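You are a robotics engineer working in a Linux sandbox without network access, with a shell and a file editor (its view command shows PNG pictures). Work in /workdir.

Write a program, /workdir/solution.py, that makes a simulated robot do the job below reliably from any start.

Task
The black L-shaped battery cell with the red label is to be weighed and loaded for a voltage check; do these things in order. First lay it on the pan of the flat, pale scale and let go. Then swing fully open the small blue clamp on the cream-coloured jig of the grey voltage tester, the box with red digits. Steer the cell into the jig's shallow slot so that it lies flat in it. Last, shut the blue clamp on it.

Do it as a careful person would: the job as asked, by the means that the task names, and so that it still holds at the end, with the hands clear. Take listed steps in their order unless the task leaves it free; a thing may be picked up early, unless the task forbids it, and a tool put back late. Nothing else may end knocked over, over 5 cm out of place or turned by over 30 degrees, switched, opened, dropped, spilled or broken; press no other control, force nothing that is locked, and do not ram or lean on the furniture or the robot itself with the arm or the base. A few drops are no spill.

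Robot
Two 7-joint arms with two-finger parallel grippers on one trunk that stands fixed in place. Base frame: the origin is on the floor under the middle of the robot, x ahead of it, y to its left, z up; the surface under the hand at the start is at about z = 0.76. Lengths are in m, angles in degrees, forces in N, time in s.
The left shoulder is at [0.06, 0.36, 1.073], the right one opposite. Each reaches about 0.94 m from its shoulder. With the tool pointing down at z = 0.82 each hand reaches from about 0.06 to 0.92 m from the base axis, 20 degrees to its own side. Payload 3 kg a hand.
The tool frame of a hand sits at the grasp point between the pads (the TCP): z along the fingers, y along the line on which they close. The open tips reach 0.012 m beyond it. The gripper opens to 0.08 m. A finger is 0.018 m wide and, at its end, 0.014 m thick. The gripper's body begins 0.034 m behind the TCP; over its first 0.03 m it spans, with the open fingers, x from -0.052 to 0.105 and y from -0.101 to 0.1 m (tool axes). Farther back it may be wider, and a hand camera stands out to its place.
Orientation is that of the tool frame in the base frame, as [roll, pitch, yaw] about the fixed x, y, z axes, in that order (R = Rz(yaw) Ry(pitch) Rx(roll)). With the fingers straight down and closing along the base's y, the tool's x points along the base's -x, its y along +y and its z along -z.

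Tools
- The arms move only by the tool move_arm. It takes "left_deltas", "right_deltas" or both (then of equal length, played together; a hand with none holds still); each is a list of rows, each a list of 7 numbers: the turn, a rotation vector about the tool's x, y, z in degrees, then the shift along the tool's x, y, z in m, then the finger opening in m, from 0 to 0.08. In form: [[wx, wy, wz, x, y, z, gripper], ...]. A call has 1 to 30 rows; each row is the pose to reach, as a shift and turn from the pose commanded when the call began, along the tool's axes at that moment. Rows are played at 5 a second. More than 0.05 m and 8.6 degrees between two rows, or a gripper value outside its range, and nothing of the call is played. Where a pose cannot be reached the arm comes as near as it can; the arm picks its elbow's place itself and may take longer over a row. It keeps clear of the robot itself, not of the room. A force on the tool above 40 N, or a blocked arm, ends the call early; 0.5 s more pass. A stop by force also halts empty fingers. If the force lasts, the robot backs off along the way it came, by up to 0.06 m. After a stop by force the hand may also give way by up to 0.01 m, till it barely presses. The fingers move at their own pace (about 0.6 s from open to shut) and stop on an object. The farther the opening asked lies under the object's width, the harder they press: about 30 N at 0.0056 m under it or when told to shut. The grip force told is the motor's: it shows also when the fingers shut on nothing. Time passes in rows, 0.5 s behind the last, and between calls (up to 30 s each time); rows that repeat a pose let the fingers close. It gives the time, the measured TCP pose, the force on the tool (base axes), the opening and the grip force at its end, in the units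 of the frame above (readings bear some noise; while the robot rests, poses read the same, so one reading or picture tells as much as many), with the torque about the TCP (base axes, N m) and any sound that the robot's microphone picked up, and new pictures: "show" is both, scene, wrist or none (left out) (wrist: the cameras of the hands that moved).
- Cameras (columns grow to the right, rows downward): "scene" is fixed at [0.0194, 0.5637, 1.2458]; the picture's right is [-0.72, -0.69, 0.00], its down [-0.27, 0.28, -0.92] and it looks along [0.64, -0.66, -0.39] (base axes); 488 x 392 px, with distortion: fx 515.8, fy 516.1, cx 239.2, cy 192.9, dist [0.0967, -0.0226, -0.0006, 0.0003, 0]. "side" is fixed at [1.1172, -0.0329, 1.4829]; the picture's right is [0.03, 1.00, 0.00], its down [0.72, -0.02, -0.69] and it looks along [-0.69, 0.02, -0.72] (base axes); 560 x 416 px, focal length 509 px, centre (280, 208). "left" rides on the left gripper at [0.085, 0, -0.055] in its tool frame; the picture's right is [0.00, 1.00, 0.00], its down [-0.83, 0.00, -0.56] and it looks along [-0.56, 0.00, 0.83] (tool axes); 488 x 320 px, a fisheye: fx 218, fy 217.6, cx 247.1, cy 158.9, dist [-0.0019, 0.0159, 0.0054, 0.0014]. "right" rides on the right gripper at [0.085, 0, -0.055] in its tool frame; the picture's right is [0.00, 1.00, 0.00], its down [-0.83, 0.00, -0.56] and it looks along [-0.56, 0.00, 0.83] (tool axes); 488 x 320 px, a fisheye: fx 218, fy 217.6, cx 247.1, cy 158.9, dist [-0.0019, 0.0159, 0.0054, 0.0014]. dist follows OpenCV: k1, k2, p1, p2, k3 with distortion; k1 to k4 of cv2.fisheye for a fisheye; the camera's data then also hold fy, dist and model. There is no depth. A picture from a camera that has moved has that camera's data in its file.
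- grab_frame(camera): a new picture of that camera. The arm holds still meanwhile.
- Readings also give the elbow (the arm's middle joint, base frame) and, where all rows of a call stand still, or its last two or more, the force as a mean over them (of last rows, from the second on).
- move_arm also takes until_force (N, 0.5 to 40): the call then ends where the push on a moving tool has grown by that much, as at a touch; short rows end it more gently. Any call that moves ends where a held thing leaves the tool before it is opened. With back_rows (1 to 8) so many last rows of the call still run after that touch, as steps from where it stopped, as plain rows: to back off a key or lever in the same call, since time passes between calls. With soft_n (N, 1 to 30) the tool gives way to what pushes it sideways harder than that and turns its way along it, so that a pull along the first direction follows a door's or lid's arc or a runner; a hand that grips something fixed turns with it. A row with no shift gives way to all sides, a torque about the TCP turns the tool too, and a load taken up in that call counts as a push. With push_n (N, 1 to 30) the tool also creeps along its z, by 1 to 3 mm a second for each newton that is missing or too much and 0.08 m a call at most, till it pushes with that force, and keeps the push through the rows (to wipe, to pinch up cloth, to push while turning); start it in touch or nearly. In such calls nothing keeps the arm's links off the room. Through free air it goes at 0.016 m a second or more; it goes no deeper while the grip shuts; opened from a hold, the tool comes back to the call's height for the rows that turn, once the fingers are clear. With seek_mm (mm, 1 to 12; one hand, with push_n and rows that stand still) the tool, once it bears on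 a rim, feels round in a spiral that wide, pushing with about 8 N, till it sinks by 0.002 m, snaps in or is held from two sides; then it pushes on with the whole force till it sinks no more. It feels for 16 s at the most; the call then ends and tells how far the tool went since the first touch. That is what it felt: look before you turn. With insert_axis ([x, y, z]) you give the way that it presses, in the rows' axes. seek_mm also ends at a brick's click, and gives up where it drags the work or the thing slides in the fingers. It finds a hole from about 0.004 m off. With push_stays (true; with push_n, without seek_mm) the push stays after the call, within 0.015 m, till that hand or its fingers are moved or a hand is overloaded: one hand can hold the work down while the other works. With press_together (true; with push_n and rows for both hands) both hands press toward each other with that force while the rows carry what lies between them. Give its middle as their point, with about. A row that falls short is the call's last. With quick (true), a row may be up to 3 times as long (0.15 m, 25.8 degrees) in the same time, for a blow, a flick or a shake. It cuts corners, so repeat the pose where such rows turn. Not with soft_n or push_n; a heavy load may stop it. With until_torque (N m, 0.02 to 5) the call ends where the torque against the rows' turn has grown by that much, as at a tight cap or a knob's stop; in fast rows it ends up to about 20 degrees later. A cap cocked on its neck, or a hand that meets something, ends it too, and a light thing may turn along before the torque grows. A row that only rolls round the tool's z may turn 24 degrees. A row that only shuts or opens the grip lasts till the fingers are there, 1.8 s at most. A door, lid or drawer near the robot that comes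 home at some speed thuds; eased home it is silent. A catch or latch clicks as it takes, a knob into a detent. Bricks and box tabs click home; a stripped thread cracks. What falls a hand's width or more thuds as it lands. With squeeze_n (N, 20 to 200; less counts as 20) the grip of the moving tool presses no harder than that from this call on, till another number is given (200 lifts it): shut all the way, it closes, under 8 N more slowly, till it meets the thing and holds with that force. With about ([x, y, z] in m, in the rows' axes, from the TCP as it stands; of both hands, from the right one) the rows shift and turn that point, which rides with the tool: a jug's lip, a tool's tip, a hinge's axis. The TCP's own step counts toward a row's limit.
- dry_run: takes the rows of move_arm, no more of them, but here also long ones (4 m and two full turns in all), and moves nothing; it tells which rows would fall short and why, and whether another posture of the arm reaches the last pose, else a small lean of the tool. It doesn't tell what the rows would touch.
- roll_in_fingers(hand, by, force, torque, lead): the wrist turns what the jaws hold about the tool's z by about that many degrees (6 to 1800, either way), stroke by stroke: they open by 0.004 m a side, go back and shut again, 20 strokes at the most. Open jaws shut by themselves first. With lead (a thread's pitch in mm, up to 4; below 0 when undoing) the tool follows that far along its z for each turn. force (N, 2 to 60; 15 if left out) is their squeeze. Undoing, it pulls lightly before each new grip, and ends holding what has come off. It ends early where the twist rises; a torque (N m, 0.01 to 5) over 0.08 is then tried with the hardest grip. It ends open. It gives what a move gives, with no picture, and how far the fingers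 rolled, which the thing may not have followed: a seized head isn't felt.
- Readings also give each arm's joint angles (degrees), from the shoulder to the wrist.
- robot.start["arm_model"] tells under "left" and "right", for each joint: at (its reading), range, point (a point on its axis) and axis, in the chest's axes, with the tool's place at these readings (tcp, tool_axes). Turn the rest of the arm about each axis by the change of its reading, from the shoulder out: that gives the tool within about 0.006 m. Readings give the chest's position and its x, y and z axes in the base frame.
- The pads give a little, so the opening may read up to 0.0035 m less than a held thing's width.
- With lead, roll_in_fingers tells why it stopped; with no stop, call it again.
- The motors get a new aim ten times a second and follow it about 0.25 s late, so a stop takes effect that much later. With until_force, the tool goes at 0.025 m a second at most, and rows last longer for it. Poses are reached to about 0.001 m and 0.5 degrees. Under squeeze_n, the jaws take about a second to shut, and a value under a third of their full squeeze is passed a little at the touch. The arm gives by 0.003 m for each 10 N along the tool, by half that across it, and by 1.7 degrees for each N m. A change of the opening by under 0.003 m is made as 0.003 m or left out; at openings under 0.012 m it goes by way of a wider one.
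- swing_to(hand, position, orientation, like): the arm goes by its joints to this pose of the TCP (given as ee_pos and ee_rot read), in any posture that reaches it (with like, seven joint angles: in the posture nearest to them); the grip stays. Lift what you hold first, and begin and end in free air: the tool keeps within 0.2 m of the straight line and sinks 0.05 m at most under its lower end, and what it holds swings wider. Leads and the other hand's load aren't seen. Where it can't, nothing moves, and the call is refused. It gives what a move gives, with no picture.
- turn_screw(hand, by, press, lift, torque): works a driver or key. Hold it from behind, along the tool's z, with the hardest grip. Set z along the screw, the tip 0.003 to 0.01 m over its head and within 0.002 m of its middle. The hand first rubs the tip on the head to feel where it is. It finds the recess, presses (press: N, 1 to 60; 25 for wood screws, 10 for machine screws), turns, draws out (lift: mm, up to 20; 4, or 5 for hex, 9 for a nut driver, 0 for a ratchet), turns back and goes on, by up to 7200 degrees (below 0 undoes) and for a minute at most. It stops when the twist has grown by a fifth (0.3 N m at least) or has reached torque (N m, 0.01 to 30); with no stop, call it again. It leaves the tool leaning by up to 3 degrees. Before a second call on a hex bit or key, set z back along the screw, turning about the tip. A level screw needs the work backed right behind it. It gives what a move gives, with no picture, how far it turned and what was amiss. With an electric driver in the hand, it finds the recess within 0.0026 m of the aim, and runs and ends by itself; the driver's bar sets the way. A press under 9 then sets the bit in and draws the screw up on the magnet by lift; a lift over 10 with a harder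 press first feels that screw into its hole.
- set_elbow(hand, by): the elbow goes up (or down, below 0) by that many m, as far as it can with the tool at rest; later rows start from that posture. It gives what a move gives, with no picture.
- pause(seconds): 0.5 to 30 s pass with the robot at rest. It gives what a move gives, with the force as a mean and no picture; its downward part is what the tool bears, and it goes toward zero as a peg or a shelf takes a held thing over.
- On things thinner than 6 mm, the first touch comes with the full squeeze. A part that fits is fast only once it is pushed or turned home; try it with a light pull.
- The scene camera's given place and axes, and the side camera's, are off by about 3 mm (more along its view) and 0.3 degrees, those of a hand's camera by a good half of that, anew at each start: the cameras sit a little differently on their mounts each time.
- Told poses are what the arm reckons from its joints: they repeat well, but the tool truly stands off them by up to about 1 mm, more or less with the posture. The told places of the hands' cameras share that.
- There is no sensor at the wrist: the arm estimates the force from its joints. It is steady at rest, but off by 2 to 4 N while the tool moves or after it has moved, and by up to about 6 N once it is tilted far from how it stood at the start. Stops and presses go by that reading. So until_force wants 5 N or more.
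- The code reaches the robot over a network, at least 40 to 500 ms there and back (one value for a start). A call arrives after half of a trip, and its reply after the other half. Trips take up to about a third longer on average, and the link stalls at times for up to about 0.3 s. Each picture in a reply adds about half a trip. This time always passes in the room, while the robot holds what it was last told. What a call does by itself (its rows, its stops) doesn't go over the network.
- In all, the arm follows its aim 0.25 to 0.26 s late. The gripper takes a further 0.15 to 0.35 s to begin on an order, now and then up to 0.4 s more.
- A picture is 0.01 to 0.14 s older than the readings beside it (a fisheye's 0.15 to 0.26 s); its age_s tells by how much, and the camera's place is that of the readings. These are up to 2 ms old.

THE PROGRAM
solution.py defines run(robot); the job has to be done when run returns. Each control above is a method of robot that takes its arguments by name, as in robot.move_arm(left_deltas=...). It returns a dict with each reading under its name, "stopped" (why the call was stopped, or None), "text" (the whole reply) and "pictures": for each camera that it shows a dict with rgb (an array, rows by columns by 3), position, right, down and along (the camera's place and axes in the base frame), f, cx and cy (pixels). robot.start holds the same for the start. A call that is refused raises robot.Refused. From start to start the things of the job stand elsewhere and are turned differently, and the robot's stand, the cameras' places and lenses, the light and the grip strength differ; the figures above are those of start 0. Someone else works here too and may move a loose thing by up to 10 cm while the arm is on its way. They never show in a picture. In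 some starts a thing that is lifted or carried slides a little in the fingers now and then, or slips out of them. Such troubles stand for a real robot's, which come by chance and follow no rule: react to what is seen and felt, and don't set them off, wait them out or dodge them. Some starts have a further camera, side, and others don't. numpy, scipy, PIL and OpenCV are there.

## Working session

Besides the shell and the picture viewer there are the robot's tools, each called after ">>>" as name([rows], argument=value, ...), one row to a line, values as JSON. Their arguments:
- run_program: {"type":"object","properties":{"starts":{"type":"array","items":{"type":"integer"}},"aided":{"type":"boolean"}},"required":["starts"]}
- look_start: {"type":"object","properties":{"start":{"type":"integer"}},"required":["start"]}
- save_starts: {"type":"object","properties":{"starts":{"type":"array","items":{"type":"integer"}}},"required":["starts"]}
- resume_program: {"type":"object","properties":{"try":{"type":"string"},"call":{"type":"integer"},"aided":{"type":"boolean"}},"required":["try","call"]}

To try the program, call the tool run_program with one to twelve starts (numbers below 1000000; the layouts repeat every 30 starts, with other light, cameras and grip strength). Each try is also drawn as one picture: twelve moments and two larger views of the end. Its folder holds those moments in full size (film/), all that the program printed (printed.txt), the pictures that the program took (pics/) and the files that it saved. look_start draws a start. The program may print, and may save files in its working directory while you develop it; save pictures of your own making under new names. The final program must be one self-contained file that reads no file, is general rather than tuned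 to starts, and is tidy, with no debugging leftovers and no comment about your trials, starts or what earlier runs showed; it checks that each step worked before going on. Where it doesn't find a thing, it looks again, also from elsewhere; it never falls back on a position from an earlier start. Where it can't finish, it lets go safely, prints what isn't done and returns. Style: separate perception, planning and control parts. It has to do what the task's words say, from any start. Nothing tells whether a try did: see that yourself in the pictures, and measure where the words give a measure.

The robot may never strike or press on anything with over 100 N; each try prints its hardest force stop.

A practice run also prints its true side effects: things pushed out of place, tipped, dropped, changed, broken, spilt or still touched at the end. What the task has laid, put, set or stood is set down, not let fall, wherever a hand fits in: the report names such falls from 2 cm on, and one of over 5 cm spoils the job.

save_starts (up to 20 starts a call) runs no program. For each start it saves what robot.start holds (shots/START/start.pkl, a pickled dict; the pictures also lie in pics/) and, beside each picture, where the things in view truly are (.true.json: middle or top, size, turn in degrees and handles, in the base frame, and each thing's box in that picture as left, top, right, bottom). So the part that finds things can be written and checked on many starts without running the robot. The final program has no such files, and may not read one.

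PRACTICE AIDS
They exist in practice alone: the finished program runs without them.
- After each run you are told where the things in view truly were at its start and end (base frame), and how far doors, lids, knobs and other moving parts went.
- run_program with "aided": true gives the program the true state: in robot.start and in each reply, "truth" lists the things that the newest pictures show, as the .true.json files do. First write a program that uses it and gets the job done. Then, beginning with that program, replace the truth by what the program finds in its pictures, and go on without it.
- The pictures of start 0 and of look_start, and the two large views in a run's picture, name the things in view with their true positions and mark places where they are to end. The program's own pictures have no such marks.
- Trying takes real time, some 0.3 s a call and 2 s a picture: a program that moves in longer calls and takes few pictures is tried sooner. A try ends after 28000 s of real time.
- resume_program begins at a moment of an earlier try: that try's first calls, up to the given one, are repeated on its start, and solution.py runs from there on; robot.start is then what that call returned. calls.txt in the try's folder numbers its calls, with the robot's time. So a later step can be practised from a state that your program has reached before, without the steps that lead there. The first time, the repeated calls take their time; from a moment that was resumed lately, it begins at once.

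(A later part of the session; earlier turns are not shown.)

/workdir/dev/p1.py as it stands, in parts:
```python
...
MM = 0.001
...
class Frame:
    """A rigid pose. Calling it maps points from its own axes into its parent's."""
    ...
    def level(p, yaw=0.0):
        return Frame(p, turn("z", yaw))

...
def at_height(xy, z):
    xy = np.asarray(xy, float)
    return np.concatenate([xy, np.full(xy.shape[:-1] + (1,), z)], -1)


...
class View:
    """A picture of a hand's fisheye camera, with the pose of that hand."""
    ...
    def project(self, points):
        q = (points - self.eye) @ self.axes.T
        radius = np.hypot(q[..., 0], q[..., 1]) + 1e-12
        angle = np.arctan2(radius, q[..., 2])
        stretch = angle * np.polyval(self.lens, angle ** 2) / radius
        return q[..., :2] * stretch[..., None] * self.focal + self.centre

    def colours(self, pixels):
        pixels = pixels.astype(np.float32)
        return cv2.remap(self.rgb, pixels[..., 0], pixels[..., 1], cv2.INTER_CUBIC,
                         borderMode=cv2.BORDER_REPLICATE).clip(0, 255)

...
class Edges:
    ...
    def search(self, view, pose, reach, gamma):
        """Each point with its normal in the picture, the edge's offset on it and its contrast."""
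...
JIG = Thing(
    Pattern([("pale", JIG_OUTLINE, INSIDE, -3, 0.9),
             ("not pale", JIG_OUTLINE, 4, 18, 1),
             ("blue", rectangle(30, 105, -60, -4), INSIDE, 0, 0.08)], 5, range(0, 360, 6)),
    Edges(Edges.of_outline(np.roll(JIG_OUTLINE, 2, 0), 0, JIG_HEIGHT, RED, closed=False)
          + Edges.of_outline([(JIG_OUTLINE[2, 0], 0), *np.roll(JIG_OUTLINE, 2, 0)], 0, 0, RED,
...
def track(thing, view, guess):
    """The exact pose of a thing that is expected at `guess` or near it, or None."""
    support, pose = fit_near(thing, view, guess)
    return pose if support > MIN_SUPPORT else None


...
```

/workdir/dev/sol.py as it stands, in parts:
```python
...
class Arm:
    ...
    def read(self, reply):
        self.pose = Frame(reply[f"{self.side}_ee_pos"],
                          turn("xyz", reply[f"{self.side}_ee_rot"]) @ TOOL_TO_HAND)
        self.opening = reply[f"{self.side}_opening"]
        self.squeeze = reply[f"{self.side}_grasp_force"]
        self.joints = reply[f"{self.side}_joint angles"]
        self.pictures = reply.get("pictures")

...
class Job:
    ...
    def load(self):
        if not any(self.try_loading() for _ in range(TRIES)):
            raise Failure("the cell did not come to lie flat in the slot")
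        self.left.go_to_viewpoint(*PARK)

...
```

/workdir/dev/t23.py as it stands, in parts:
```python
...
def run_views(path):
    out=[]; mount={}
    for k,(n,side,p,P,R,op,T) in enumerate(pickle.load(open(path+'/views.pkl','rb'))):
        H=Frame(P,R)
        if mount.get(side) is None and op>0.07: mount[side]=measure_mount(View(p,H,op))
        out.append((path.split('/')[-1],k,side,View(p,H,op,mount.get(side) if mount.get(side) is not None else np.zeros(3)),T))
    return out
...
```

```bash
cd /workdir; cat dev/p2.py; cat dev/p3.py
```

```text
# ========================================================================================
# Planning
# ========================================================================================

# The hand's pose in cell axes. Only the first grip leaves the fingers room in the slot.
GRIPS = [Frame.mm(-7.5, -12.5, FINGERTIP, 0), Frame.mm(-7.5, -12.5, FINGERTIP, 180),
         Frame.mm(29.8, 18, FINGERTIP, 90), Frame.mm(29.8, 18, FINGERTIP, -90)]
SLOT_GRIP = GRIPS[0]
CELL_OPENING = 0.046

# The cell's pose in the axes of the scale and of the jig.
ON_PAN = Frame.mm(18, 0, 0, -90)
IN_SLOT = Frame.mm(0, 0, 0, -90)

KNOB_GRIP = np.array([-36, 0, 27]) * MM
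KNOB_OPENING = 0.04
CLAMP_OVERSHOOT = 4
CLAMP_TOLERANCE = 5


class BenchMap:
    """Where the fingers and the hand's body find room."""

    PITCH = 4 * MM

    def __init__(self, views, cell, scale, jig):
        self.points, mat = measure_mat(views, self.PITCH)
        mat |= self.covered_by([(cell, rectangle(-49, 49, -31, 42))], 12)
        ahead = np.zeros_like(mat)
        ahead[:np.argmax(mat.sum(1) * self.PITCH > 0.2) + 2] = True
        stations = [(scale, SCALE_OUTLINE), (jig, JIG_OUTLINE)]
        docks = [(place @ SLOT_GRIP, outline) for place in (scale @ ON_PAN, jig @ IN_SLOT)
                 for outline in HAND_FOOTPRINT]
        passable = mat | ahead | self.covered_by(stations + docks, 16)
        self.clearance = self.room(passable) - self.room(~passable)
        self.openness = np.minimum(self.room(mat | ahead) - 0.14, self.room(mat) - 0.085)

    def pixels(self, points):
        return np.round((points - self.points[0, 0])[..., :2] / self.PITCH).astype(np.int32)

    def covered_by(self, shapes, margin):
        mask = np.zeros(self.points.shape[:2], np.uint8)
        for frame, outline in shapes:
            cv2.fillPoly(mask, [self.pixels(frame(at_height(outline, 0) * MM))[:, ::-1].copy()], 1)
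        return self.room(mask == 0) <= margin * MM

    def room(self, free):
        return cv2.distanceTransform(free.astype(np.uint8), cv2.DIST_L2, 5) * self.PITCH

    def hand_clearance(self, hand):
        """Millimetres from the hand's body to the nearest thing that may be tall; < 0 inside."""
        footprint = self.covered_by([(hand, outline) for outline in HAND_FOOTPRINT], 0)
        return self.clearance[footprint].min() / MM

    def open_spot(self, point):
        """The nearest place on the mat where the hand can turn all the way round."""
        spots = self.points[self.openness >= min(0, self.openness.max())]
        return spots[np.linalg.norm((spots - point)[:, :2], axis=1).argmin()]


def finger_clearance(hand, scale, jig):
    """Millimetres from the open fingers to the tare button, or to a station that stands higher."""
    half = CELL_OPENING / MM / 2
    sides = [side * y for side in (-1, 1) for y in (half - 5, half + 6, half + 17)]
    tips = hand(np.array([(x, y, -FINGERTIP) for x in (-9, 0, 9) for y in sides]) * MM)
    gaps = []
    for station, outline, under in ((scale, TARE_BUTTON, math.inf), (scale, SCALE_OUTLINE, -8),
                                    (jig, JIG_OUTLINE, -8)):
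        points = station.inv()(tips) / MM
        gaps += list(distance_outside(outline, points[:, :2])[points[:, 2] < under])
    return min(gaps)


def hand_at(cell, grip, height=0):
    """The hand's pose for a grip, or so many mm short of it; as upright as the cell allows."""
    tips = cell @ grip @ Frame.mm(0, 0, -FINGERTIP)
    across = tips.R[:, 1]
    ahead = np.cross(across, UP) / np.linalg.norm(np.cross(across, UP))
    upright = Frame(tips.p, np.column_stack([ahead, across, np.cross(ahead, across)]))
    return upright @ Frame.mm(0, 0, FINGERTIP + height)


def choose_grip(cell, bench, scale, jig, wrist, failures):
    """The index of the grip to use: the slot's own, unless the wrist or the room is against it."""
    def cost(index):
        hand = hand_at(cell, GRIPS[index])
        return ((index > 0) + 0.7 * failures[index] + (hand.tilt / 8) ** 2
                + max(0, abs(wrist.twist(hand)) - 100) / 100
                + max(0, abs(wrist.twist(hand)) - wrist.limit)
                + max(0, 10 - bench.hand_clearance(hand)) / 4
                + max(0, 5 - finger_clearance(hand, scale, jig)) / 2)
    return min(range(len(GRIPS)), key=cost)


def grip_suits_slot(held):
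    """Whether a cell at this pose in the hand can be put into the slot."""
    error = (held @ SLOT_GRIP).inv()
    return (abs(error.p / MM) < (6.5, 3, 2)).all() and abs(error.yaw) < 5 and error.tilt < 6


def hand_for(place, held):
    """The hand's pose that brings the held cell to a level place.

    In any grip but the slot's the hand stays upright, and the cell's lowest corner counts.
    """
    hand = place @ held.inv()
    if grip_suits_slot(held):
        return hand
    cell = hand.levelled() @ held
    return Frame.level(hand.p + place.p - cell.at_z(lowest_corner(cell)).p, hand.yaw)


def regrip_pose(spot, held, wrist):
    """How to lay the cell at a spot so that this grip and the slot's are both within reach."""
    change = wrap((held @ SLOT_GRIP).yaw)
    return Frame.level(spot, wrist.middle_yaw(spot) + change / 2 - SLOT_GRIP.yaw)


def carry_route(start, goal, bench, z):
    """Level poses of the cell: out to open mat, across while turning, and in to the goal."""
    def beside(pose):
        return Frame.level(bench.open_spot(pose.p), pose.yaw).at_z(z)
    route = [start.levelled().at_z(z)]
    if not route[0].near(goal.at_z(z), 30, 10):
        route += [beside(start), beside(goal)]
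    return route + [goal.at_z(z)]


def knob_hand(jig, angle):
    return Frame.level(clamp_frame(jig, angle)(KNOB_GRIP), jig.yaw)


def lies_on_pan(cell, scale):
    corners = (scale.inv() @ cell)(at_height(CELL_OUTLINE, 0) * MM) / MM
    return distance_outside(PAN_OUTLINE, corners[:, :2]).max() < 0 and abs(corners[:, 2]).max() < 6


def lies_in_slot(cell, jig):
    """Whether every corner of the cell is in its place, and lower than the slot's fences."""
    corners = at_height(CELL_OUTLINE, 0) * MM
    errors = abs((jig.inv() @ cell)(corners) - IN_SLOT(corners)) / MM
    return errors[:, :2].max() < SLOT_PLAY + 0.7 and errors[:, 2].max() < FENCE_HEIGHT - 1


class Wrist:
    """The last joint's range, as a twist of the hand against its bearing from the shoulder."""

    def __init__(self, model, chest, hand):
        self.shoulder = np.array(chest) + model["point"][0]
        self.senses = np.sign(np.array(model["axis"])[:, 2])
        low, high = model["range"][-1]
        self.centre, self.limit = (low + high) / 2, (high - low) / 2 - 18
        to_middle = (self.centre - model["at"][-1]) * self.senses[-1]
        self.middle = hand.yaw - self.bearing(hand.p) + to_middle

    def bearing(self, point):
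        return math.degrees(math.atan2(*(point - self.shoulder)[1::-1]))

    def middle_yaw(self, point):
        return self.bearing(point) + self.middle

    def twist(self, hand):
        return wrap(hand.yaw - self.middle_yaw(hand.p))

    def plain_posture(self, hand, joints):
        """Roughly the joint angles that hold the hand here with the elbow in line with it."""
        _, lift, swivel, elbow, _, bend, _ = joints
        return [self.bearing(hand.p) * self.senses[0], lift * math.cos(math.radians(swivel)), 0,
                elbow, 0, bend, self.centre + self.twist(hand) * self.senses[-1]]

    def path(self, start, goal, step):
        """Poses along a straight line, turning the way that stays inside the range."""
        yaws = [self.middle_yaw(pose.p) + self.twist(pose) for pose in (start, goal)]
        leans = [Rotation.from_matrix(turn("z", -pose.yaw) @ pose.R).as_rotvec(degrees=True)
                 for pose in (start, goal)]
        turning = abs(yaws[1] - yaws[0]) + np.linalg.norm(leans[1] - leans[0])
        count = max(1, math.ceil(np.linalg.norm(goal.p - start.p) / step), math.ceil(turning / 7))
        return [Frame.level(p, yaw).nudged(np.r_[0, 0, 0, lean]) for p, yaw, lean in
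                zip(*(np.linspace(*ends, count + 1)[1:] for ends in ((start.p, goal.p), yaws, leans)))]


# ========================================================================================
# Control
# ========================================================================================

TRIES, CLAMP_TRIES = 12, 6
TRAVEL_Z = BENCH_Z + 0.24
SWING_Z = TRAVEL_Z + 0.06
CARRY_Z = BENCH_Z + (JIG_HEIGHT + FENCE_HEIGHT + 10) * MM
WIDE = 0.08

# Viewpoints (x, y, z, pitch) of the left hand, mirrored for the right, round by round.
VIEWPOINTS = [[(0.45, 0.20, 1.08, 20), (0.48, 0.20, 1.08, -3)],
              [(0.40, 0.35, 1.08, 20), (0.58, 0.32, 1.05, 0), (0.58, 0.14, 1.05, 0)]]
PARK = (0.38, 0.45, 1.08, 0)

# Viewpoints of the right hand, in jig axes.
JIG_VIEWPOINTS = [Frame.mm(-10, -20, 100), Frame.mm(0, -31, 130)]


class Failure(Exception):
    """A step that could not be done."""


class Arm:
    """One arm with its hand and camera. Moves are reckoned from the measured pose."""

    ROWS = 24

    def __init__(self, robot, side):
        self.robot, self.side = robot, side
        self.read(robot.start)
        self.grip = min(self.opening, WIDE)
        self.wrist = Wrist(robot.start["arm_model"][side], robot.start["chest position"], self.pose)
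        self.mount_error = None

    def read(self, reply):
        self.pose = Frame(reply[f"{self.side}_ee_pos"],
                          turn("xyz", reply[f"{self.side}_ee_rot"]) @ TOOL_TO_HAND)
        self.opening = reply[f"{self.side}_opening"]
        self.squeeze = reply[f"{self.side}_grasp_force"]
        self.joints = reply[f"{self.side}_joint angles"]
        self.pictures = reply.get("pictures")

    def send(self, rows, **options):
        """Play rows of turn and shift. True unless something stopped them."""
        rows = [[*map(float, row), self.grip] for row in rows]
        reply = self.robot.move_arm(**{f"{self.side}_deltas": rows}, **options)
        self.read(reply)
        return not reply["stopped"]

    def follow(self, poses, **options):
        for first in range(0, len(poses), self.ROWS):
            steps = [self.pose.inv() @ pose for pose in poses[first:first + self.ROWS]]
            rows = [np.r_[TOOL_TO_HAND @ Rotation.from_matrix(step.R).as_rotvec(degrees=True),
                          TOOL_TO_HAND @ step.p] for step in steps]
            if not self.send(rows, **options):
                return False
        return True

    def move(self, goal, step=0.04):
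        """Go straight to a pose. True if the hand got there."""
        for _ in range(3):
            if not self.follow(self.wrist.path(self.pose, goal, step) + [goal]):
                return False
            if self.pose.near(goal, 1.5, 1):
                return True
        return self.pose.near(goal, 5, 3)

    def rise(self, z=TRAVEL_Z):
        return self.pose.p[2] > z - MM or self.move(self.pose.at_z(z))

    def settle_elbow(self):
        """Undo the sideways drift that the elbow gathers on the hand's round trips."""
        if abs(self.joints[2]) > 20 and self.rise(SWING_Z):
            angles = Rotation.from_matrix(self.pose.R @ TOOL_TO_HAND).as_euler("xyz", degrees=True)
            like = [float(angle) for angle in self.wrist.plain_posture(self.pose, self.joints)]
            with contextlib.suppress(self.robot.Refused):
                self.read(self.robot.swing_to(hand=self.side, position=self.pose.p.tolist(),
                                              orientation=angles.tolist(), like=like))

    def travel(self, goal):
        """Take the empty hand to a pose, by way of a height that clears the bench's things."""
        if not self.pose.at_z(goal.p[2]).near(goal, 25, 12):
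            if not (self.rise() and self.move(goal.at_z(max(goal.p[2], TRAVEL_Z)))):
                return False
            self.settle_elbow()
        return self.pose.near(goal, 1, 1) or self.move(goal)

    def go_to_viewpoint(self, x, y, z, pitch):
        self.grip = WIDE
        return self.travel(Frame((x, y if self.side == "left" else -y, z), turn("y", pitch)))

    def feel_toward(self, goal):
        """Creep toward a pose, slowest at the end. True if the hand touched something."""
        back = self.pose.p - goal.p
        close = Frame(goal.p + back * 10 * MM / max(np.linalg.norm(back), 10 * MM), goal.R)
        path = self.wrist.path(self.pose, close, 2.5 * MM) + self.wrist.path(close, goal, 1 * MM)
        return not self.follow(path, until_force=6)

    def set_fingers(self, opening, **options):
        """Open or shut the fingers on the spot; again if a jolt halts them."""
        self.grip = opening
        return any(self.send([np.zeros(6)] * 5, **options) for _ in range(3))

    def look(self):
        self.send([np.zeros(6)], show="wrist")
        picture = self.pictures[self.side]
        if self.mount_error is None and self.opening > 0.07:
            self.mount_error = measure_mount(View(picture, self.pose, self.opening))
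        return View(picture, self.pose, self.opening,
                    np.zeros(3) if self.mount_error is None else self.mount_error)


class Job:
    """The steps of the job, and what is known of the things."""

    def __init__(self, robot):
        self.left, self.right = Arm(robot, "left"), Arm(robot, "right")
        self.cell = self.scale = self.jig = self.bench = None
        self.held = None                    # the cell's pose in the left hand
        self.grip_failures = [0] * len(GRIPS)

    # --- Looking ---

    def survey(self):
        """Find the cell, the scale and the jig from above, and map the room round them."""
        things = {"cell": CELL, "scale": SCALE, "jig": JIG}
        found, views = dict.fromkeys(things), []
        for viewpoints in VIEWPOINTS:
            fresh = []
            for arm in (self.right, self.left):
                for viewpoint in viewpoints:
                    arm.go_to_viewpoint(*viewpoint)
                    fresh.append(arm.look())
                if arm is self.right:
                    arm.go_to_viewpoint(*PARK)
            views += fresh
            found = {name: found[name] or find(things[name], fresh) for name in things}
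            if all(found.values()):
                self.cell, self.scale, self.jig = found.values()
                self.bench = BenchMap(views, self.cell, self.scale, self.jig)
                return
            self.left.go_to_viewpoint(*PARK)
        raise Failure("found no " + " and no ".join(name for name in things if not found[name]))

    def find_cell_again(self):
        """Look for the cell from above the hand's place, then all over the bench."""
        self.left.grip = WIDE
        self.left.move(self.left.pose.levelled().at_z(TRAVEL_Z))
        self.cell = find(CELL, [self.left.look()], self.left.pose.p, 0.25)
        if not self.cell:
            self.survey()

    def look_at_held_cell(self):
        """Measure the cell in the fingers. Gives the view, or None if the cell is gone."""
        view = self.left.look()
        cell = self.holding() and track_held_cell(view, self.held)
        if not cell:
            return None
        self.held = view.hand.inv() @ cell
        view.blinds.append((cell, CELL_BOXES))
        return view

    def holding(self):
        return self.held is not None and self.left.opening > 0.02 and self.left.squeeze > 5

    # --- Moving the cell ---

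    def move_cell(self, place, step=0.04):
        return self.left.move(hand_for(place, self.held), step) and self.holding()

    def approach(self, grip):
        """Bring the open fingers just over the cell. False if it isn't where it was thought."""
        self.left.grip = CELL_OPENING
        for height in (80, 26):
            if not self.left.travel(hand_at(self.cell, grip, height)):
                return False
            expected, self.cell = self.cell, track_lying_cell(self.left.look(), self.cell)
            if not self.cell or not self.cell.near(expected, 14, 9):
                return False
        return self.left.move(hand_at(self.cell, grip, 24))

    def pick(self):
        """One try at lifting the cell. True if it is in the fingers afterwards."""
        if not self.cell:
            self.find_cell_again()
        index = choose_grip(self.cell, self.bench, self.scale, self.jig, self.left.wrist,
                            self.grip_failures)
        if not self.approach(GRIPS[index]):
            self.grip_failures[index] += 0.4
            return False
        self.left.feel_toward(hand_at(self.cell, GRIPS[index], -5))
        if self.left.pose.p[2] < hand_at(self.cell, GRIPS[index], 6).p[2]:
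            self.left.move(self.left.pose @ Frame.mm(0, 0, 0.3))
            self.left.set_fingers(0.0, squeeze_n=25)
            self.held = self.left.pose.inv() @ self.cell
        if not self.holding():
            self.grip_failures[index] += 1
            return self.give_back()
        if self.move_cell(self.cell.levelled().at_z(CARRY_Z), 0.015) and self.look_at_held_cell():
            return True
        return self.give_back()

    def give_back(self):
        """Set down whatever is in the fingers and rise; the cell must then be found anew."""
        if self.held is not None:
            self.left.set_fingers(0.0)
        if self.holding():
            self.left.feel_toward(self.left.pose.at_z(BENCH_Z + (FINGERTIP - 5) * MM))
        self.release()
        self.cell = None
        return False

    def release(self):
        """Open the fingers and rise to where the cell shows as a whole."""
        self.left.set_fingers(CELL_OPENING)
        self.held = None
        self.left.move(self.left.pose.raised(0.07), 0.025)

    def carry(self, goal):
        """Take the held cell to above a place. Gives the view from there, or None if it's lost."""
        for place in carry_route(self.left.pose @ self.held, goal, self.bench, CARRY_Z):
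            if not (self.left.pose.near(hand_for(place, self.held), 4, 3) or self.move_cell(place)):
                return None
        return self.look_at_held_cell()

    def lower(self, place):
        """Lower the held cell to a place. Gives the mm it stopped above it, or None if it's lost."""
        hand = hand_for(place, self.held)
        if self.left.feel_toward(hand.raised(-6 * MM)) and self.holding():
            return (self.left.pose.p[2] - hand.p[2]) / MM
        return None

    def put_aside(self):
        """Lay the held cell on open mat, turned to suit the slot's grip."""
        spot = self.bench.open_spot(self.left.pose.p)
        place = regrip_pose(spot, self.held, self.left.wrist)
        if not self.carry(place) or self.lower(place) is None:
            return self.give_back()
        self.release()
        self.cell = place

    def fetch(self):
        """Get the cell into the hand, in the grip that suits the slot."""
        for _ in range(TRIES):
            if self.held is None and not self.pick():
                continue
            if grip_suits_slot(self.held):
                self.grip_failures = [0] * len(GRIPS)
                return
            self.put_aside()
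        raise Failure("could not get hold of the cell")

    # --- Weighing ---

    def try_weighing(self):
        self.fetch()
        view = self.carry(self.scale @ ON_PAN)
        if not view:
            return self.give_back()
        scale = track(SCALE, view, self.scale)
        if not scale:
            self.put_aside()
            self.survey()
            return False
        self.scale = scale.levelled()
        place = self.scale @ ON_PAN
        if not (self.left.pose @ self.held).at_z(place.p[2]).near(place, 8, 5):
            return False
        if self.lower(place) is None:
            return self.give_back()
        self.release()
        view = self.left.look()
        self.cell, scale = track_lying_cell(view, place), track(SCALE, view, self.scale)
        return bool(self.cell and scale) and lies_on_pan(self.cell, scale)

    def weigh(self):
        if not any(self.try_weighing() for _ in range(TRIES)):
            raise Failure("the cell did not come to lie on the pan")
        self.left.rise()

    # --- The clamp ---

    def inspect_jig(self):
        """Look at the jig with the right hand. Gives the view and the clamp's angle."""
        for surveyed in (False, True):
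            if surveyed:
                self.survey()
            for offset in JIG_VIEWPOINTS:
                self.right.grip = WIDE
                self.right.travel(self.jig @ offset)
                view = self.right.look()
                jig = track(JIG, view, self.jig)
                if jig:
                    self.jig = jig.levelled()
                    angle = measure_clamp(view, jig)
                    if angle is not None:
                        return view, angle
        raise Failure("could not make out the clamp")

    def swing_clamp(self, start, end):
        """Take the knob between the fingers and lead it along its arc."""
        start = np.clip(start, 0, CLAMP_OPEN)
        knob = knob_hand(self.jig, start)
        self.right.grip = KNOB_OPENING
        if self.right.move(knob.raised(0.045)) and self.right.move(knob.raised(0.022)):
            if not self.right.feel_toward(knob):
                self.right.set_fingers(0.0, squeeze_n=20)
                if 0.012 < self.right.opening < 0.024:
                    beyond = end + math.copysign(CLAMP_OVERSHOOT, end - start)
                    self.right.follow([knob_hand(self.jig, angle)
                                       for angle in np.linspace(start, beyond, 13)[1:]])
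                self.right.set_fingers(KNOB_OPENING)
        self.right.move(self.right.pose.at_z(self.jig.p[2] + 0.11), 0.025)

    def open_clamp(self):
        for _ in range(CLAMP_TRIES):
            _, angle = self.inspect_jig()
            if angle >= CLAMP_OPEN - CLAMP_TOLERANCE:
                self.right.go_to_viewpoint(*PARK)
                return
            self.swing_clamp(angle, CLAMP_OPEN)
        raise Failure("the clamp did not open fully")

    def shut_clamp(self):
        """Shut the clamp. If the cell has left the slot meanwhile, load it anew."""
        for _ in range(CLAMP_TRIES):
            view, angle = self.inspect_jig()
            self.cell = track(SEATED_CELL, view, self.jig @ IN_SLOT)
            if not self.cell:
                self.survey()
                _, angle = self.inspect_jig()
            if not self.cell.near(self.jig @ IN_SLOT, 5, 4):
                self.open_clamp()
                self.load()
            elif angle > CLAMP_TOLERANCE:
                self.swing_clamp(angle, 0)
            else:
                return
        raise Failure("the clamp did not shut on the cell")

    # --- Loading ---

    def line_up(self):
        """Steer the held cell over the slot, both seen in one picture. True once it is there."""
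        for looks_left in range(7, -1, -1):
            view = self.look_at_held_cell()
            jig = view and track(JIG, view, self.jig)
            if not jig:
                return False
            self.jig = jig.levelled()
            hover = (self.jig @ IN_SLOT).raised((FENCE_HEIGHT + 3) * MM)
            cell = view.hand @ self.held
            slack = 0.5 if looks_left > 2 else 0.9
            if cell.near(hover, 1.5, 1.5) and cell.levelled().at_z(hover.p[2]).near(hover, slack, slack):
                return True
            if not self.move_cell(hover, 0.01):
                return False
        return False

    def try_loading(self):
        self.fetch()
        if not self.carry(self.jig @ IN_SLOT):
            return self.give_back()
        if not self.line_up():
            if self.holding():
                self.put_aside()
                self.survey()
                return False
            return self.give_back()
        place = self.jig @ IN_SLOT
        height = self.lower(place)
        if height is None:
            return self.give_back()
        if height > FENCE_HEIGHT / 2:
            return False
        self.release()
        view = self.left.look()
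        self.cell, jig = track(SEATED_CELL, view, place), track(JIG, view, self.jig)
        return bool(self.cell and jig) and lies_in_slot(self.cell, jig)

    def load(self):
        if not any(self.try_loading() for _ in range(TRIES)):
            raise Failure("the cell did not come to lie flat in the slot")
        self.left.go_to_viewpoint(*PARK)

    # --- Ending ---

    def withdraw(self):
        """Let go of everything and take both hands clear."""
        if self.holding():
            self.put_aside()
        if self.right.grip == 0.0:
            self.right.set_fingers(KNOB_OPENING)
        for arm in (self.right, self.left):
            arm.rise()
            arm.go_to_viewpoint(*PARK)


def run(robot):
    job = Job(robot)
    steps = [("find the cell, the scale and the jig", job.survey),
             ("lay the cell on the scale", job.weigh),
             ("open the clamp", job.open_clamp),
             ("lay the cell in the slot", job.load),
             ("shut the clamp on the cell", job.shut_clamp)]
    try:
        while steps:
            steps[0][1]()
            print("Done:", steps.pop(0)[0])
    except (Failure, robot.Refused) as trouble:
        print(f"Stopped: {trouble}. Not done:", "; ".join(name for name, _ in steps))
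    job.withdraw()
```

```bash
cd /workdir; cat dev/dbg.py; cat dev/off.py; ls runs | tail -20; cat dev/summ.py
```

```text
# ---- development wrapper ----
import pickle as _pk, time as _time
np.set_printoptions(precision=1, suppress=True, linewidth=220)
_LOG = open('log.txt', 'w'); _VIEWS = []; _T = {}
def _log(*a): print(*a, file=_LOG, flush=True)
def _f(p):
    if not isinstance(p, Frame): return p
    return f"[{p.p[0]*1e3:.1f} {p.p[1]*1e3:.1f} {p.p[2]*1e3:.1f} y{p.yaw:.1f} t{p.tilt:.1f}]"
class _Rec:
    def __init__(s, r): s.r = r; s.start = r.start; s.Refused = r.Refused; s.n = 0
    def note(s, r):
        for t in r.get('truth', []): _T[t['name']] = t
    def move_arm(s, **k):
        r = s.r.move_arm(**k); s.n += 1; s.note(r); sd = 'left' if 'left_deltas' in k else 'right'; rows = k[sd+'_deltas']
        if k.get('show'): return s.seen(r, sd)
        extra = [l for l in r['text'].split('\n') if not l.startswith(('t:', 'left_', 'right_', 'chest', 'left joints', 'right joints', 'stopped in', 'stops so'))]
        _log(f"   #{s.n} t{r['t']:.1f} {sd[0]} n{len(rows)} g{rows[0][6]}", {a: b for a, b in k.items() if 'deltas' not in a} or '', np.array(r[sd+'_ee_pos'])*1e3, np.array(r[sd+'_ee_rot']), 'F', np.array(r[sd+'_wrist_force']), 'op', r[sd+'_opening'], r[sd+'_grasp_force'], 'q', np.array(r[sd+'_joint angles']).round().astype(int), (r['stopped'] or '').replace('the force on the tool','F').replace('stopped in ','')[:44], extra or '')
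        return r
    def swing_to(s, **k):
        r = s.r.swing_to(**k); s.n += 1; sd = k['hand']
        _log(f"   #{s.n} t{r['t']:.1f} {sd[0]} SWING", np.array(k['like']).round(), np.array(r[sd+'_ee_pos'])*1e3, 'q', np.array(r[sd+'_joint angles']).round().astype(int), r['stopped'] or '')
        return r
    def seen(s, r, camera):
        p = r['pictures'][camera]
        H = Frame(r[camera+'_ee_pos'], turn('xyz', r[camera+'_ee_rot']) @ TOOL_TO_HAND)
        _VIEWS.append((s.n, camera, p, H.p, H.R, r[camera+'_opening'], dict(_T)))
        _log(f"   #{s.n} look {camera} v{len(_VIEWS)-1}", _f(H), *[f"TRUE {t['centre']} y{t['yaw']} t{t['tilt']}" for t in r.get('truth', []) if t['name'] == 'red-flagged battery cell'])
        return r
_NAMES = {id(CELL): 'cell', id(SCALE): 'scale', id(JIG): 'jig', id(LOOSE_CELL): 'held', id(SEATED_CELL): 'seated'}
def _wrap(owner, name, pre=False):
    fn = owner[name] if isinstance(owner, dict) else getattr(owner, name)
    def g(*a, **k):
        if pre: _log('>', name)
        t = _time.process_time(); r = fn(*a, **k)
        _log('<', name, *[_NAMES.get(id(x)) or _f(x) for x in a if isinstance(x, (Frame, Thing, float, int))], '->', _f(r) if not isinstance(r, (View, tuple, np.ndarray)) else (r*1e3 if isinstance(r, np.ndarray) else 'view'), f'({_time.process_time()-t:.1f}s)')
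        return r
    if isinstance(owner, dict): owner[name] = g
    else: setattr(owner, name, g)
for _n in ('find', 'track', 'track_lying_cell', 'measure_clamp', 'measure_mount', 'track_held_cell', 'choose_grip', 'lies_on_pan', 'lies_in_slot'): _wrap(globals(), _n)
for _n in ('survey', 'pick', 'give_back', 'put_aside', 'try_weighing', 'try_loading', 'line_up', 'swing_clamp', 'find_cell_again', 'withdraw'): _wrap(Job, _n, True)
_wrap(Job, 'lower')
_run = run
def run(robot):
    try: _run(_Rec(robot))
    finally: _pk.dump(_VIEWS, open('views.pkl', 'wb'))


# ---- off-centre test harness ----
def _off(job, cases):
    job.survey(); job.open_clamp()
    for dx, dy, yaw in cases:
        job.fetch()
        if not (job.carry(job.jig @ IN_SLOT) and job.line_up()): job.give_back(); continue
        place = job.jig @ Frame.mm(dx, dy, 0, yaw) @ IN_SLOT
        job.move_cell(place.raised(7 * MM), 0.01); job.move_cell(place.raised(7 * MM), 0.01)
        h = job.lower(place); job.release(); view = job.left.look()
        job.cell, jig = track(SEATED_CELL, view, place), track(JIG, view, job.jig)
        t = _T['red-flagged battery cell']; j = _T['tester jig']
        corners = at_height(CELL_OUTLINE, 0) * MM
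        e = job.cell and abs((jig.inv() @ job.cell)(corners) - IN_SLOT(corners)).max(0) / MM
        _log('== OFF', dx, dy, yaw, 'height', h and round(h, 2), 'truth', (np.array(t['centre']) - j['top']) * 1e3, t['yaw'], t['tilt'], t['foot_top_z'], 'seen', e, job.cell and lies_in_slot(job.cell, jig), '\n')
    job.fetch(); job.put_aside(); job.left.go_to_viewpoint(*PARK)
    _log('== SHUT'); job.shut_clamp(); _log('== SURVEY'); job.survey(); job.withdraw()
def run(robot):
    r = _Rec(robot); job = Job(r)
    cases = [[(0, 1.8, 0), (0, -1.8, 0), (-1.8, 0, 0), (0, 2.6, 0), (0, 0, 2.2)], [(0, -2.6, 0), (-2.6, 0, 0), (3, 0, 0), (0, 1.5, 0), (0, -5, 0)]]
    try: _off(job, cases[0] if robot.start['left_ee_pos'][0] == 0.4991 else cases[1])
    except Failure as e: print('failed', e)
    finally: _pk.dump(_VIEWS, open('views.pkl', 'wb'))
009_start9
010_start0
010_start1
011_start0
012_start0
012_start1
012_start2
012_start4
012_start5
012_start6
013_start10
013_start11
013_start12
013_start13
013_start14
013_start15
013_start17
013_start8
014_start0
014_start1
import sys,re,glob
for d in sys.argv[1:]:
    L=open(d+'/log.txt').read().split('\n'); out=[]; looks=0; qmax=0
    for l in L:
        m=re.match(r'< (\w+) .*-> (\S+)',l) or re.match(r'< (\w+) -> (\S+)',l)
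        if l.startswith('=='): out.append('\n  '+l)
        if l.startswith('!!'): out.append('\n      '+l+' ')
        if 'SWING' in l: out.append('swing')
        if 'held thing' in l: out.append('SLIP')
        if 'F passed' in l: out.append('FORCE!')
        if re.search(r"\['",l): out.append('<'+l[l.index("['"):][:70]+'>')
        if l.startswith('> line_up'): looks=0
        if ' look ' in l: looks+=1
        if l.startswith('> '):
            k=l[2:]
            if k in('survey','give_back','put_aside','find_cell_again'): out.append({'survey':'SURVEY','give_back':'giveback','put_aside':'aside','find_cell_again':'refind'}[k])
        if not m: continue
        k,v=m.groups()
        if k=='choose_grip': out.append('g'+v)
        elif k=='pick': out.append('pick+' if v=='True' else 'pick-')
        elif k=='lower': out.append('low'+(v[:4] if v!='None' else 'NONE'))
        elif k=='line_up': out.append(f'line{looks}'+('' if v=='True' else '-'))
        elif k=='measure_clamp': out.append('cl'+v)
        elif k in('lies_on_pan','lies_in_slot'): out.append(k[8:]+('+' if v=='True' else '-'))
        elif k=='grip_suits_slot' and v!='True': out.append('unsuit')
        elif v=='None' and k in('track','track_lying_cell','track_held_cell','find','measure_mount'): out.append('NO:'+' '.join(l.split()[1:3])[:16])
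    print(d.split('/')[-1],' '.join(out))
```

```bash
cd /workdir; python3 dev/summ.py runs/014_start1; grep -n "OFF 0 -5" runs/014_start1/log.txt; n=$(grep -n "OFF 0 -5" runs/014_start1/log.txt | cut -d: -f1); sed -n "$((n-14)),$((n+40))p" runs/014_start1/log.txt | cut -c1-220; ls runs/014_start1 runs/014_start1/pics | head -30
```

```text
014_start1 SURVEY cl2.0 cl62.0 g0 pick+ line2 low3.88 slot+ 
  == OFF 0 -2.6 0 height 3.88 truth [ 0. -1.  2.] -90.0 0 [0.778, 0.782] seen [0.6 1.9 1.8] True  g0 pick+ line2 low4.71 slot- 
  == OFF -2.6 0 0 height 4.71 truth [-3.  0.  4.] -90.0 4 [0.778, 0.786] seen [3.3 0.3 4.4] False  g0 pick+ aside low3.02 g0 pick+ line2 low1.29 slot- 
  == OFF 3 0 0 height 1.29 truth [4. 0. 3.] -90.0 1 [0.778, 0.783] seen [4.  0.3 1.4] False  g0 pick+ line2 low0.96 slot+ 
  == OFF 0 1.5 0 height 0.96 truth [0. 1. 2.] -90.0 0 [0.778, 0.782] seen [0.5 1.2 0.6] True  g0 pick+ line2 low6.63 slot- 
  == OFF 0 -5 0 height 6.64 truth [-1. -6.  4.] -90.0 2 [0.778, 0.786] seen [0.7 5.8 3.4] False  g0 giveback pick- refind g0 giveback pick- refind g2 pick+ aside low-2.4 g2 pick+ aside low0.06 g2 pick+ aside low-0.1 g2 pick+ aside low-0.2 g2 pick+ aside low-0.3 g2 pick+ aside low0.03 g2 pick+ aside low0.42 g2 pick+ aside low0.03 g2 pick+ aside low-0.0 g2 pick+ aside low-0.4
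289:== OFF 0 -5 0 height 6.64 truth [-1. -6.  4.] -90.0 2 [0.778, 0.786] seen [0.7 5.8 3.4] False 
< track Thing(pattern=<<run_path>.Pattern object at 0x7f5a56fbd010>, edges=<<run_path>.Edges object at 0x7f5a575cb610>, slack=(6, 6, 2, np.float64(0.10710292695628773), np.float64(4.099993620725849), 5), reach=5, heights
< track_held_cell [5.7 11.9 -11.6 y0.1 t0.5] -> [649.4 -79.5 784.9 y-90.1 t0.2] (0.9s)
< track jig [649.4 -79.6 778.1 y0.1 t0.0] -> [649.3 -79.7 777.8 y0.1 t0.4] (0.3s)
< line_up -> True (2.3s)
   #145 t323.0 l n2 g0.0  [637.4 -78.5 796.2] [179.8   0.5  90.5] F [-1.5  0.5  0.8] op 0.0351 25.1 q [ 26  53  14  81 -15  47 -44]  
   #146 t324.3 l n2 g0.0  [636.6 -79.2 797.4] [-179.6    0.3   89.9] F [-1.1  0.3  0.9] op 0.0351 24.9 q [ 26  53  15  81 -15  48 -45]  
   #147 t326.0 l n12 g0.0 {'until_force': 6} [637.5 -80.2 796.4] [179.5   0.6  90.1] F [-1.5  1.7  1.9] op 0.0351 25.0 q [ 26  53  14  81 -15  47 -45] row 4 (left hand): F changed by as much as w 
< lower [649.3 -84.7 777.8 y-89.9 t0.0] -> 6.637731675729119 (0.0s)
   #148 t328.4 l n5 g0.046  [636.9 -79.2 796.4] [179.8   0.9  90.1] F [-1.2  0.9  1.4] op 0.0459 0.1 q [ 26  53  15  81 -15  47 -45]  
   #149 t330.1 l n4 g0.046  [636.7 -79.4 866.5] [179.9   0.9  90.2] F [1.1 0.1 1.3] op 0.0459 0.0 q [ 25  46  16  83 -14  53 -46]  
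   #150 look left v44 [636.7 -79.4 866.2 y-89.9 t0.9] TRUE [0.649, -0.086, 0.782] y-90.0 t2
< track seated [649.3 -84.7 777.8 y-89.9 t0.0] -> [648.6 -85.1 780.7 y-90.2 t0.9] (0.1s)
< track jig [649.3 -79.7 777.8 y0.1 t0.0] -> [649.2 -79.3 778.5 y-0.1 t0.2] (0.8s)
< lies_in_slot [648.6 -85.1 780.7 y-90.2 t0.9] [649.2 -79.3 778.5 y-0.1 t0.2] -> False (0.0s)
== OFF 0 -5 0 height 6.64 truth [-1. -6.  4.] -90.0 2 [0.778, 0.786] seen [0.7 5.8 3.4] False 

> pick
< choose_grip [648.6 -85.1 780.7 y-90.2 t0.9] [696.4 273.8 778.9 y-0.2 t0.0] [649.3 -79.7 777.8 y0.1 t0.0] -> 0 (0.0s)
   #151 t333.5 l n2 g0.046  [637.3 -77.6 872.3] [-180.    -0.3   89.6] F [0.8 0.  1.1] op 0.0459 0.0 q [ 25  45  16  82 -14  54 -46]  
   #152 look left v45 [637.3 -77.7 872.4 y-90.4 t0.2] TRUE [0.649, -0.086, 0.782] y-90.0 t2
< track_lying_cell [648.6 -85.1 780.7 y-90.2 t0.9] -> [648.6 -85.4 780.1 y-90.5 t0.0] (1.0s)
   #153 t337.3 l n3 g0.046  [635.1 -77.9 818.1] [-180.    -0.3   89.6] F [-0.9 -0.1  1.3] op 0.0459 0.0 q [ 26  50  15  82 -15  50 -45]  
   #154 look left v46 [635.3 -77.9 818.5 y-90.4 t0.2] TRUE [0.649, -0.086, 0.782] y-90.0 t2
< track_lying_cell [648.6 -85.4 780.1 y-90.5 t0.0] -> [649.0 -84.9 780.9 y-90.0 t0.0] (1.0s)
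   #155 t340.9 l n2 g0.046  [636.8 -77.  816.8] [-179.9    0.2   90. ] F [-0.3  0.5  1.1] op 0.0459 0.0 q [ 25  50  15  82 -15  50 -45]  
   #156 t344.5 l n18 g0.046 {'until_force': 6} [636.7 -78.2 796.6] [179.9   0.3  90.1] F [-0.6 -0.6  1.9] op 0.0459 0.0 q [ 26  53  14  81 -15  48 -45] row 13 (left hand): F changed by as much as  
   #157 t345.8 l n2 g0.046  [636.4 -77.5 796.5] [179.9   0.3  90.2] F [-0.3  0.2  1.3] op 0.0459 0.0 q [ 26  53  15  82 -15  48 -45]  
   #158 t349.1 l n5 g0.0 {'squeeze_n': 25} [636.4 -78.  796.7] [-180.    -0.1   90.2] F [ 0.2 -0.4  0.8] op 0.0 6.6 q [ 26  53  14  81 -16  48 -44]  
> give_back
   #159 t351.0 l n5 g0.0  [636.2 -78.  796.8] [-180.    -0.1   90.2] F [ 0.2 -0.4  0.7] op 0.0 6.6 q [ 26  53  14  81 -16  48 -44]  
   #160 t353.5 l n5 g0.046  [636.2 -78.  796.8] [-180.    -0.1   90.2] F [ 0.2 -0.4  0.8] op 0.0462 0.0 q [ 26  53  14  81 -16  48 -44]  
   #161 t355.3 l n4 g0.046  [636.7 -77.8 866.7] [-180.    -0.1   90.2] F [0.5 0.5 0.4] op 0.0462 0.0 q [ 25  46  16  82 -14  54 -45]  
< give_back -> False (0.0s)
< pick -> False (2.0s)
> pick
> find_cell_again
   #162 t357.2 l n5 g0.08  [ 636.1  -77.6 1000.4] [-180.    -0.1   90.2] F [0.3 0.3 0.3] op 0.0799 0.0 q [ 24  37  18  78 -12  68 -47]  
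   #163 look left v47 [636.1 -77.6 1000.5 y-89.8 t0.1] TRUE [0.649, -0.086, 0.782] y-90.0 t2
< find cell 0.25 -> [648.2 -85.8 778.4 y-90.8 t0.0] (1.0s)
< find_cell_again -> None (1.0s)
< choose_grip [648.2 -85.8 778.4 y-90.8 t0.0] [696.4 273.8 778.9 y-0.2 t0.0] [649.3 -79.7 777.8 y0.1 t0.0] -> 0 (0.0s)
   #164 t362.1 l n5 g0.046  [635.9 -78.3 869.7] [179.8   0.1  89.2] F [ 0.1 -0.4  0.6] op 0.0451 0.1 q [ 25  45  16  83 -14  54 -46]  
   #165 look left v48 [635.9 -78.4 869.7 y-90.8 t0.2] TRUE [0.649, -0.086, 0.782] y-90.0 t2
< track_lying_cell [648.2 -85.8 778.4 y-90.8 t0.0] -> [648.6 -85.4 780.4 y-90.4 t0.0] (1.1s)
   #166 t366.1 l n3 g0.046  [636.1 -77.4 818.8] [-180.    -0.1   89.2] F [0.3 0.9 1.7] op 0.0451 0.0 q [ 25  50  15  82 -15  50 -46]  
   #167 look left v49 [636.1 -77.4 819.0 y-90.8 t0.0] TRUE [0.649, -0.086, 0.782] y-90.0 t2
< track_lying_cell [648.6 -85.4 780.4 y-90.4 t0.0] -> [649.1 -84.9 780.9 y-90.0 t0.0] (1.0s)
   #168 t369.8 l n2 g0.046  [636.5 -77.7 816.4] [-180.     0.    90.2] F [0.2 0.6 0.9] op 0.0451 0.0 q [ 26  51  15  82 -15  50 -45]  
   #169 t373.5 l n19 g0.046 {'until_force': 6} [637.3 -78.3 796.5] [179.8   0.1  90.3] F [-1.5  0.8  2.2] op 0.0451 0.0 q [ 26  53  15  81 -16  48 -44] row 14 (left hand): F changed by as much as  
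   #170 t374.9 l n2 g0.046  [636.8 -77.8 796.7] [-179.8    0.3   89.8] F [-0.7  0.8  1.6] op 0.0451 0.0 q [ 26  53  15  81 -16  48 -45]  
   #171 t378.2 l n5 g0.0 {'squeeze_n': 25} [636.8 -78.2 796.7] [-179.9    0.1   89.8] F [-0.4  0.6  0.5] op 0.0 0.0 q [ 26  53  15  81 -16  48 -45]  
> give_back
   #172 t380.1 l n5 g0.0  [636.8 -78.2 796.7] [-180.     0.1   89.8] F [-0.4  0.6  0.6] op 0.0 0.0 q [ 26  53  15  81 -16  48 -45]  
   #173 t382.4 l n5 g0.046  [636.8 -78.2 796.7] [-180.     0.1   89.8] F [-0.3  0.5  0.6] op 0.0459 0.1 q [ 26  53  15  81 -16  48 -45]  
   #174 t384.2 l n4 g0.046  [636.7 -78.  866.8] [-180.     0.1   89.8] F [ 1.  -0.5  0.8] op 0.0459 0.0 q [ 25  46  16  82 -14  54 -46]  
runs/014_start1:
calls.txt
film
film.png
log.txt
pics
printed.txt
solution.py
views.pkl

runs/014_start1/pics:
000_left.json
000_left.png
000_right.json
000_right.png
000_scene.json
000_scene.png
000_side.json
000_side.png
002_right.json
002_right.png
005_right.json
005_right.png
009_left.json
009_left.png
011_left.json
011_left.png
016_right.json
016_right.png
033_right.json
```

```bash
cd /workdir; ls dev; cat > dev/rect.py <<'EOF'
import sys, pickle, numpy as np, cv2
exec(open('/workdir/dev/p1.py').read())
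V = pickle.load(open(sys.argv[1]+'/views.pkl','rb'))
ims=[]
for i in map(int, sys.argv[2:]):
    n, cam, p, Hp, HR, op, T = V[i]
    v = View(p, Frame(Hp,HR), op)
    j = T['tester jig']; guess = Frame.level(j['top'], j['yaw'])
    jig = track(JIG, v, guess)
    xs = np.arange(-60, 110, 0.25); ys = np.arange(-80, 80, 0.25)
    g = at_height(np.stack(np.meshgrid(-xs[::-1]*-1, -ys, indexing='ij'), -1), 4)*MM
    im = v.colours(v.project(jig(g))).astype(np.uint8).copy()
    def px(x,y): return (int(round((80-y)*4)), int(round((110-x)*4)))
    for y in range(-70,71,10):
        cv2.line(im, px(-58,y), px(-54,y), (255,255,0), 1); cv2.putText(im, str(y), px(-53,y+2), 0, 0.35, (255,0,0))
    for yy in (7.5-9, 7.5+9):
        cv2.line(im, px(-45,yy), px(30,yy), (255,0,255), 1)
    ims.append(im)
cv2.imwrite('/workdir/dev/rect.png', np.hstack(ims)[..., ::-1])
EOF
grep -n "look right" runs/014_start1/log.txt | head; python3 dev/rect.py runs/014_start1 4 5
```

```text
__pycache__
ba0.py
base.py
build.sh
cam.py
data.py
dbg.py
elb.py
fing.py
lean.py
off.py
ov.py
p1.py
p1_old.py
p2.py
p3.py
sheet.py
show.py
sol.py
summ.py
t1.py
t10.py
t11.py
t12.py
t13.py
t13b.py
t14.py
t15.py
t16.py
t17.py
t18.py
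t19.py
t2.py
t20.py
t21.py
t22.py
t23.py
t24.py
t25.py
t26.py
t27.py
t28.py
t29.py
t3.py
t30.py
t31.py
t32.py
t4.py
t5.py
t6.py
t7.py
t8.py
t9.py
tab.py
3:   #2 look right v0 [449.6 -200.1 1080.3 y-0.3 t20.1] TRUE [0.415, 0.045, 0.762] y-76.0 t0
6:   #4 look right v1 [480.1 -199.8 1080.4 y0.4 t3.0] TRUE [0.415, 0.045, 0.762] y-76.0 t0
20:   #13 look right v4 [638.6 -102.7 878.5 y-0.1 t0.1] TRUE [0.415, 0.045, 0.762] y-76.0 t0
36:   #25 look right v5 [638.5 -101.0 878.3 y-0.3 t0.2] TRUE [0.415, 0.045, 0.762] y-76.0 t0
```

View /workdir/dev/rect.png

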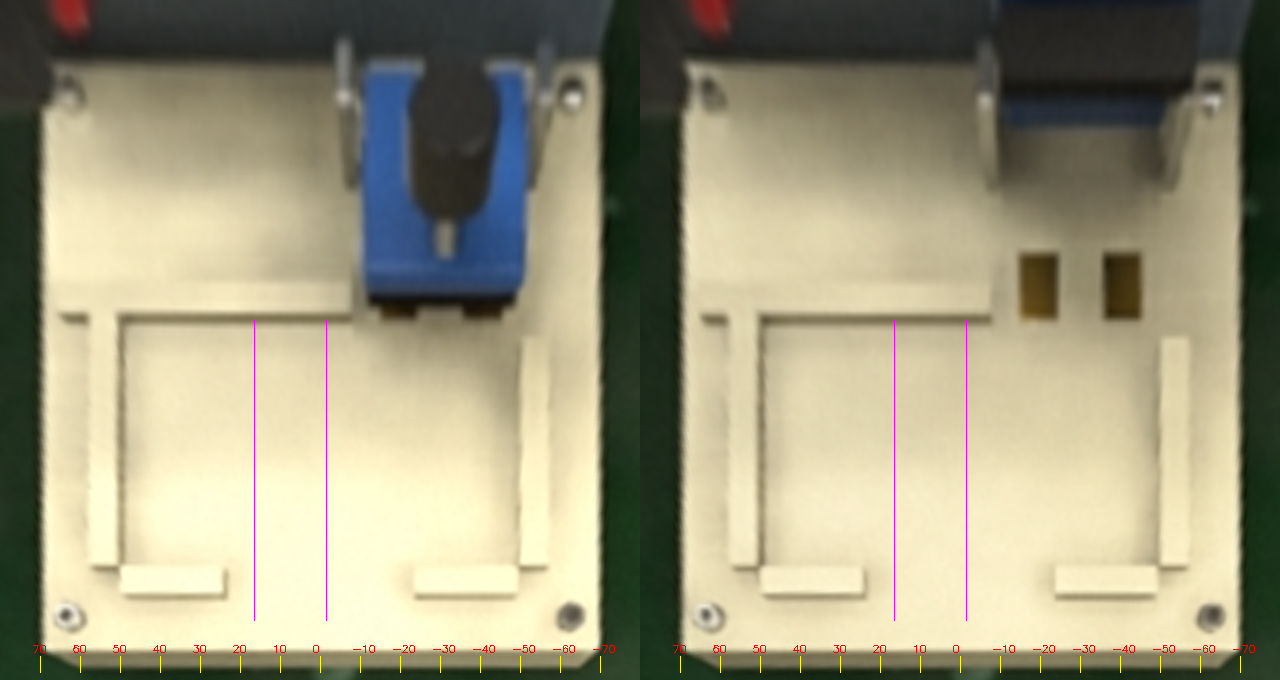

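```bash
cd /workdir; cat > dev/t33.py <<'EOF'
import re,glob,numpy as np
out=[]
for d in sorted(glob.glob('runs/0*')):
    try: L=open(d+'/log.txt').read().split('\n')
    except: continue
    jig=None; last=None
    for i,l in enumerate(L):
        m=re.match(r'< track jig .*-> \[(\S+) (\S+) (\S+) y',l)
        if m: jig=np.array(list(map(float,m.groups())))
        m=re.match(r'< lower \[(\S+) (\S+) (\S+) y\S+ t\S+\] -> (\S+)',l)
        if m and jig is not None and abs(float(m.group(2))-jig[1])<8 and abs(float(m.group(1))-jig[0])<8 and m.group(4)!='None':
            h=re.search(r"\} \[ ?(\S+) +(\S+) +(\S+) ?\]",L[i-1])
            if not h: print(L[i-1]); continue
            p=np.array([float(x) for x in h.groups()])
            out.append((round(p[1]-jig[1],1), round(p[0]-jig[0],1), round(p[2]-jig[2],1), round(float(m.group(4)),1), round(float(m.group(2))-jig[1],1), round(float(m.group(1))-jig[0],1), d[5:]))
for o in sorted(out): print(*o)
EOF
python3 dev/t33.py
```

```text
-0.5 -11.8 18.6 6.6 -5.0 0.0 014_start1
4.9 -11.7 15.6 3.9 -2.6 0.0 014_start1
4.9 -11.6 14.8 2.8 -1.8 0.0 014_start0
6.5 -12.3 15.4 3.7 0.0 0.0 014_start0
6.5 -12.0 13.4 1.9 0.0 0.0 013_start12
6.6 -11.0 12.6 0.9 0.0 0.0 012_start1
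6.8 -12.5 13.1 1.2 0.0 0.0 013_start8
6.8 -12.2 13.7 2.1 0.0 0.0 013_start12
6.8 -11.3 12.6 0.8 0.0 0.0 008_start3
6.9 -10.9 12.4 0.5 0.0 0.0 008_start3
6.9 -8.4 12.6 1.3 0.0 3.0 014_start1
7.0 -13.8 18.0 4.5 0.0 -1.8 014_start0
7.0 -13.3 13.7 2.4 0.0 0.0 013_start10
7.1 -11.8 12.3 0.2 0.0 0.0 014_start0
7.3 -11.6 13.8 1.1 0.0 0.0 009_start3
7.4 -14.2 16.4 4.7 0.0 -2.6 014_start1
7.4 -11.5 13.0 1.3 0.0 0.0 013_start13
7.4 -11.4 12.5 0.7 0.0 0.0 009_start7
7.4 -11.2 12.8 1.0 0.0 0.0 012_start2
7.4 -11.2 15.6 4.6 0.0 0.0 013_start13
7.5 -12.6 13.3 1.2 0.0 0.0 013_start14
7.6 -13.6 13.1 1.0 0.0 0.0 013_start10
7.6 -12.5 13.2 0.6 0.0 0.0 009_start9
7.8 -13.9 13.2 0.8 0.0 0.0 012_start4
8.0 -11.4 12.4 0.7 0.0 0.0 012_start5
8.0 -11.3 12.9 1.3 0.0 0.0 013_start15
8.1 -12.1 13.4 0.7 0.0 0.0 012_start0
8.4 -12.5 14.3 2.7 0.0 0.0 013_start14
8.5 -12.8 12.9 1.0 0.0 0.0 013_start17
8.8 -11.5 12.9 1.3 0.0 0.0 013_start11
9.1 -12.3 13.5 0.7 0.0 0.0 012_start6
9.3 -12.1 13.7 1.3 0.0 0.0 009_start16
9.3 -11.3 12.2 1.0 1.5 0.0 014_start1
9.6 -12.2 16.5 4.4 1.8 0.0 014_start0
9.8 -11.7 14.9 3.0 2.6 0.0 014_start0
```

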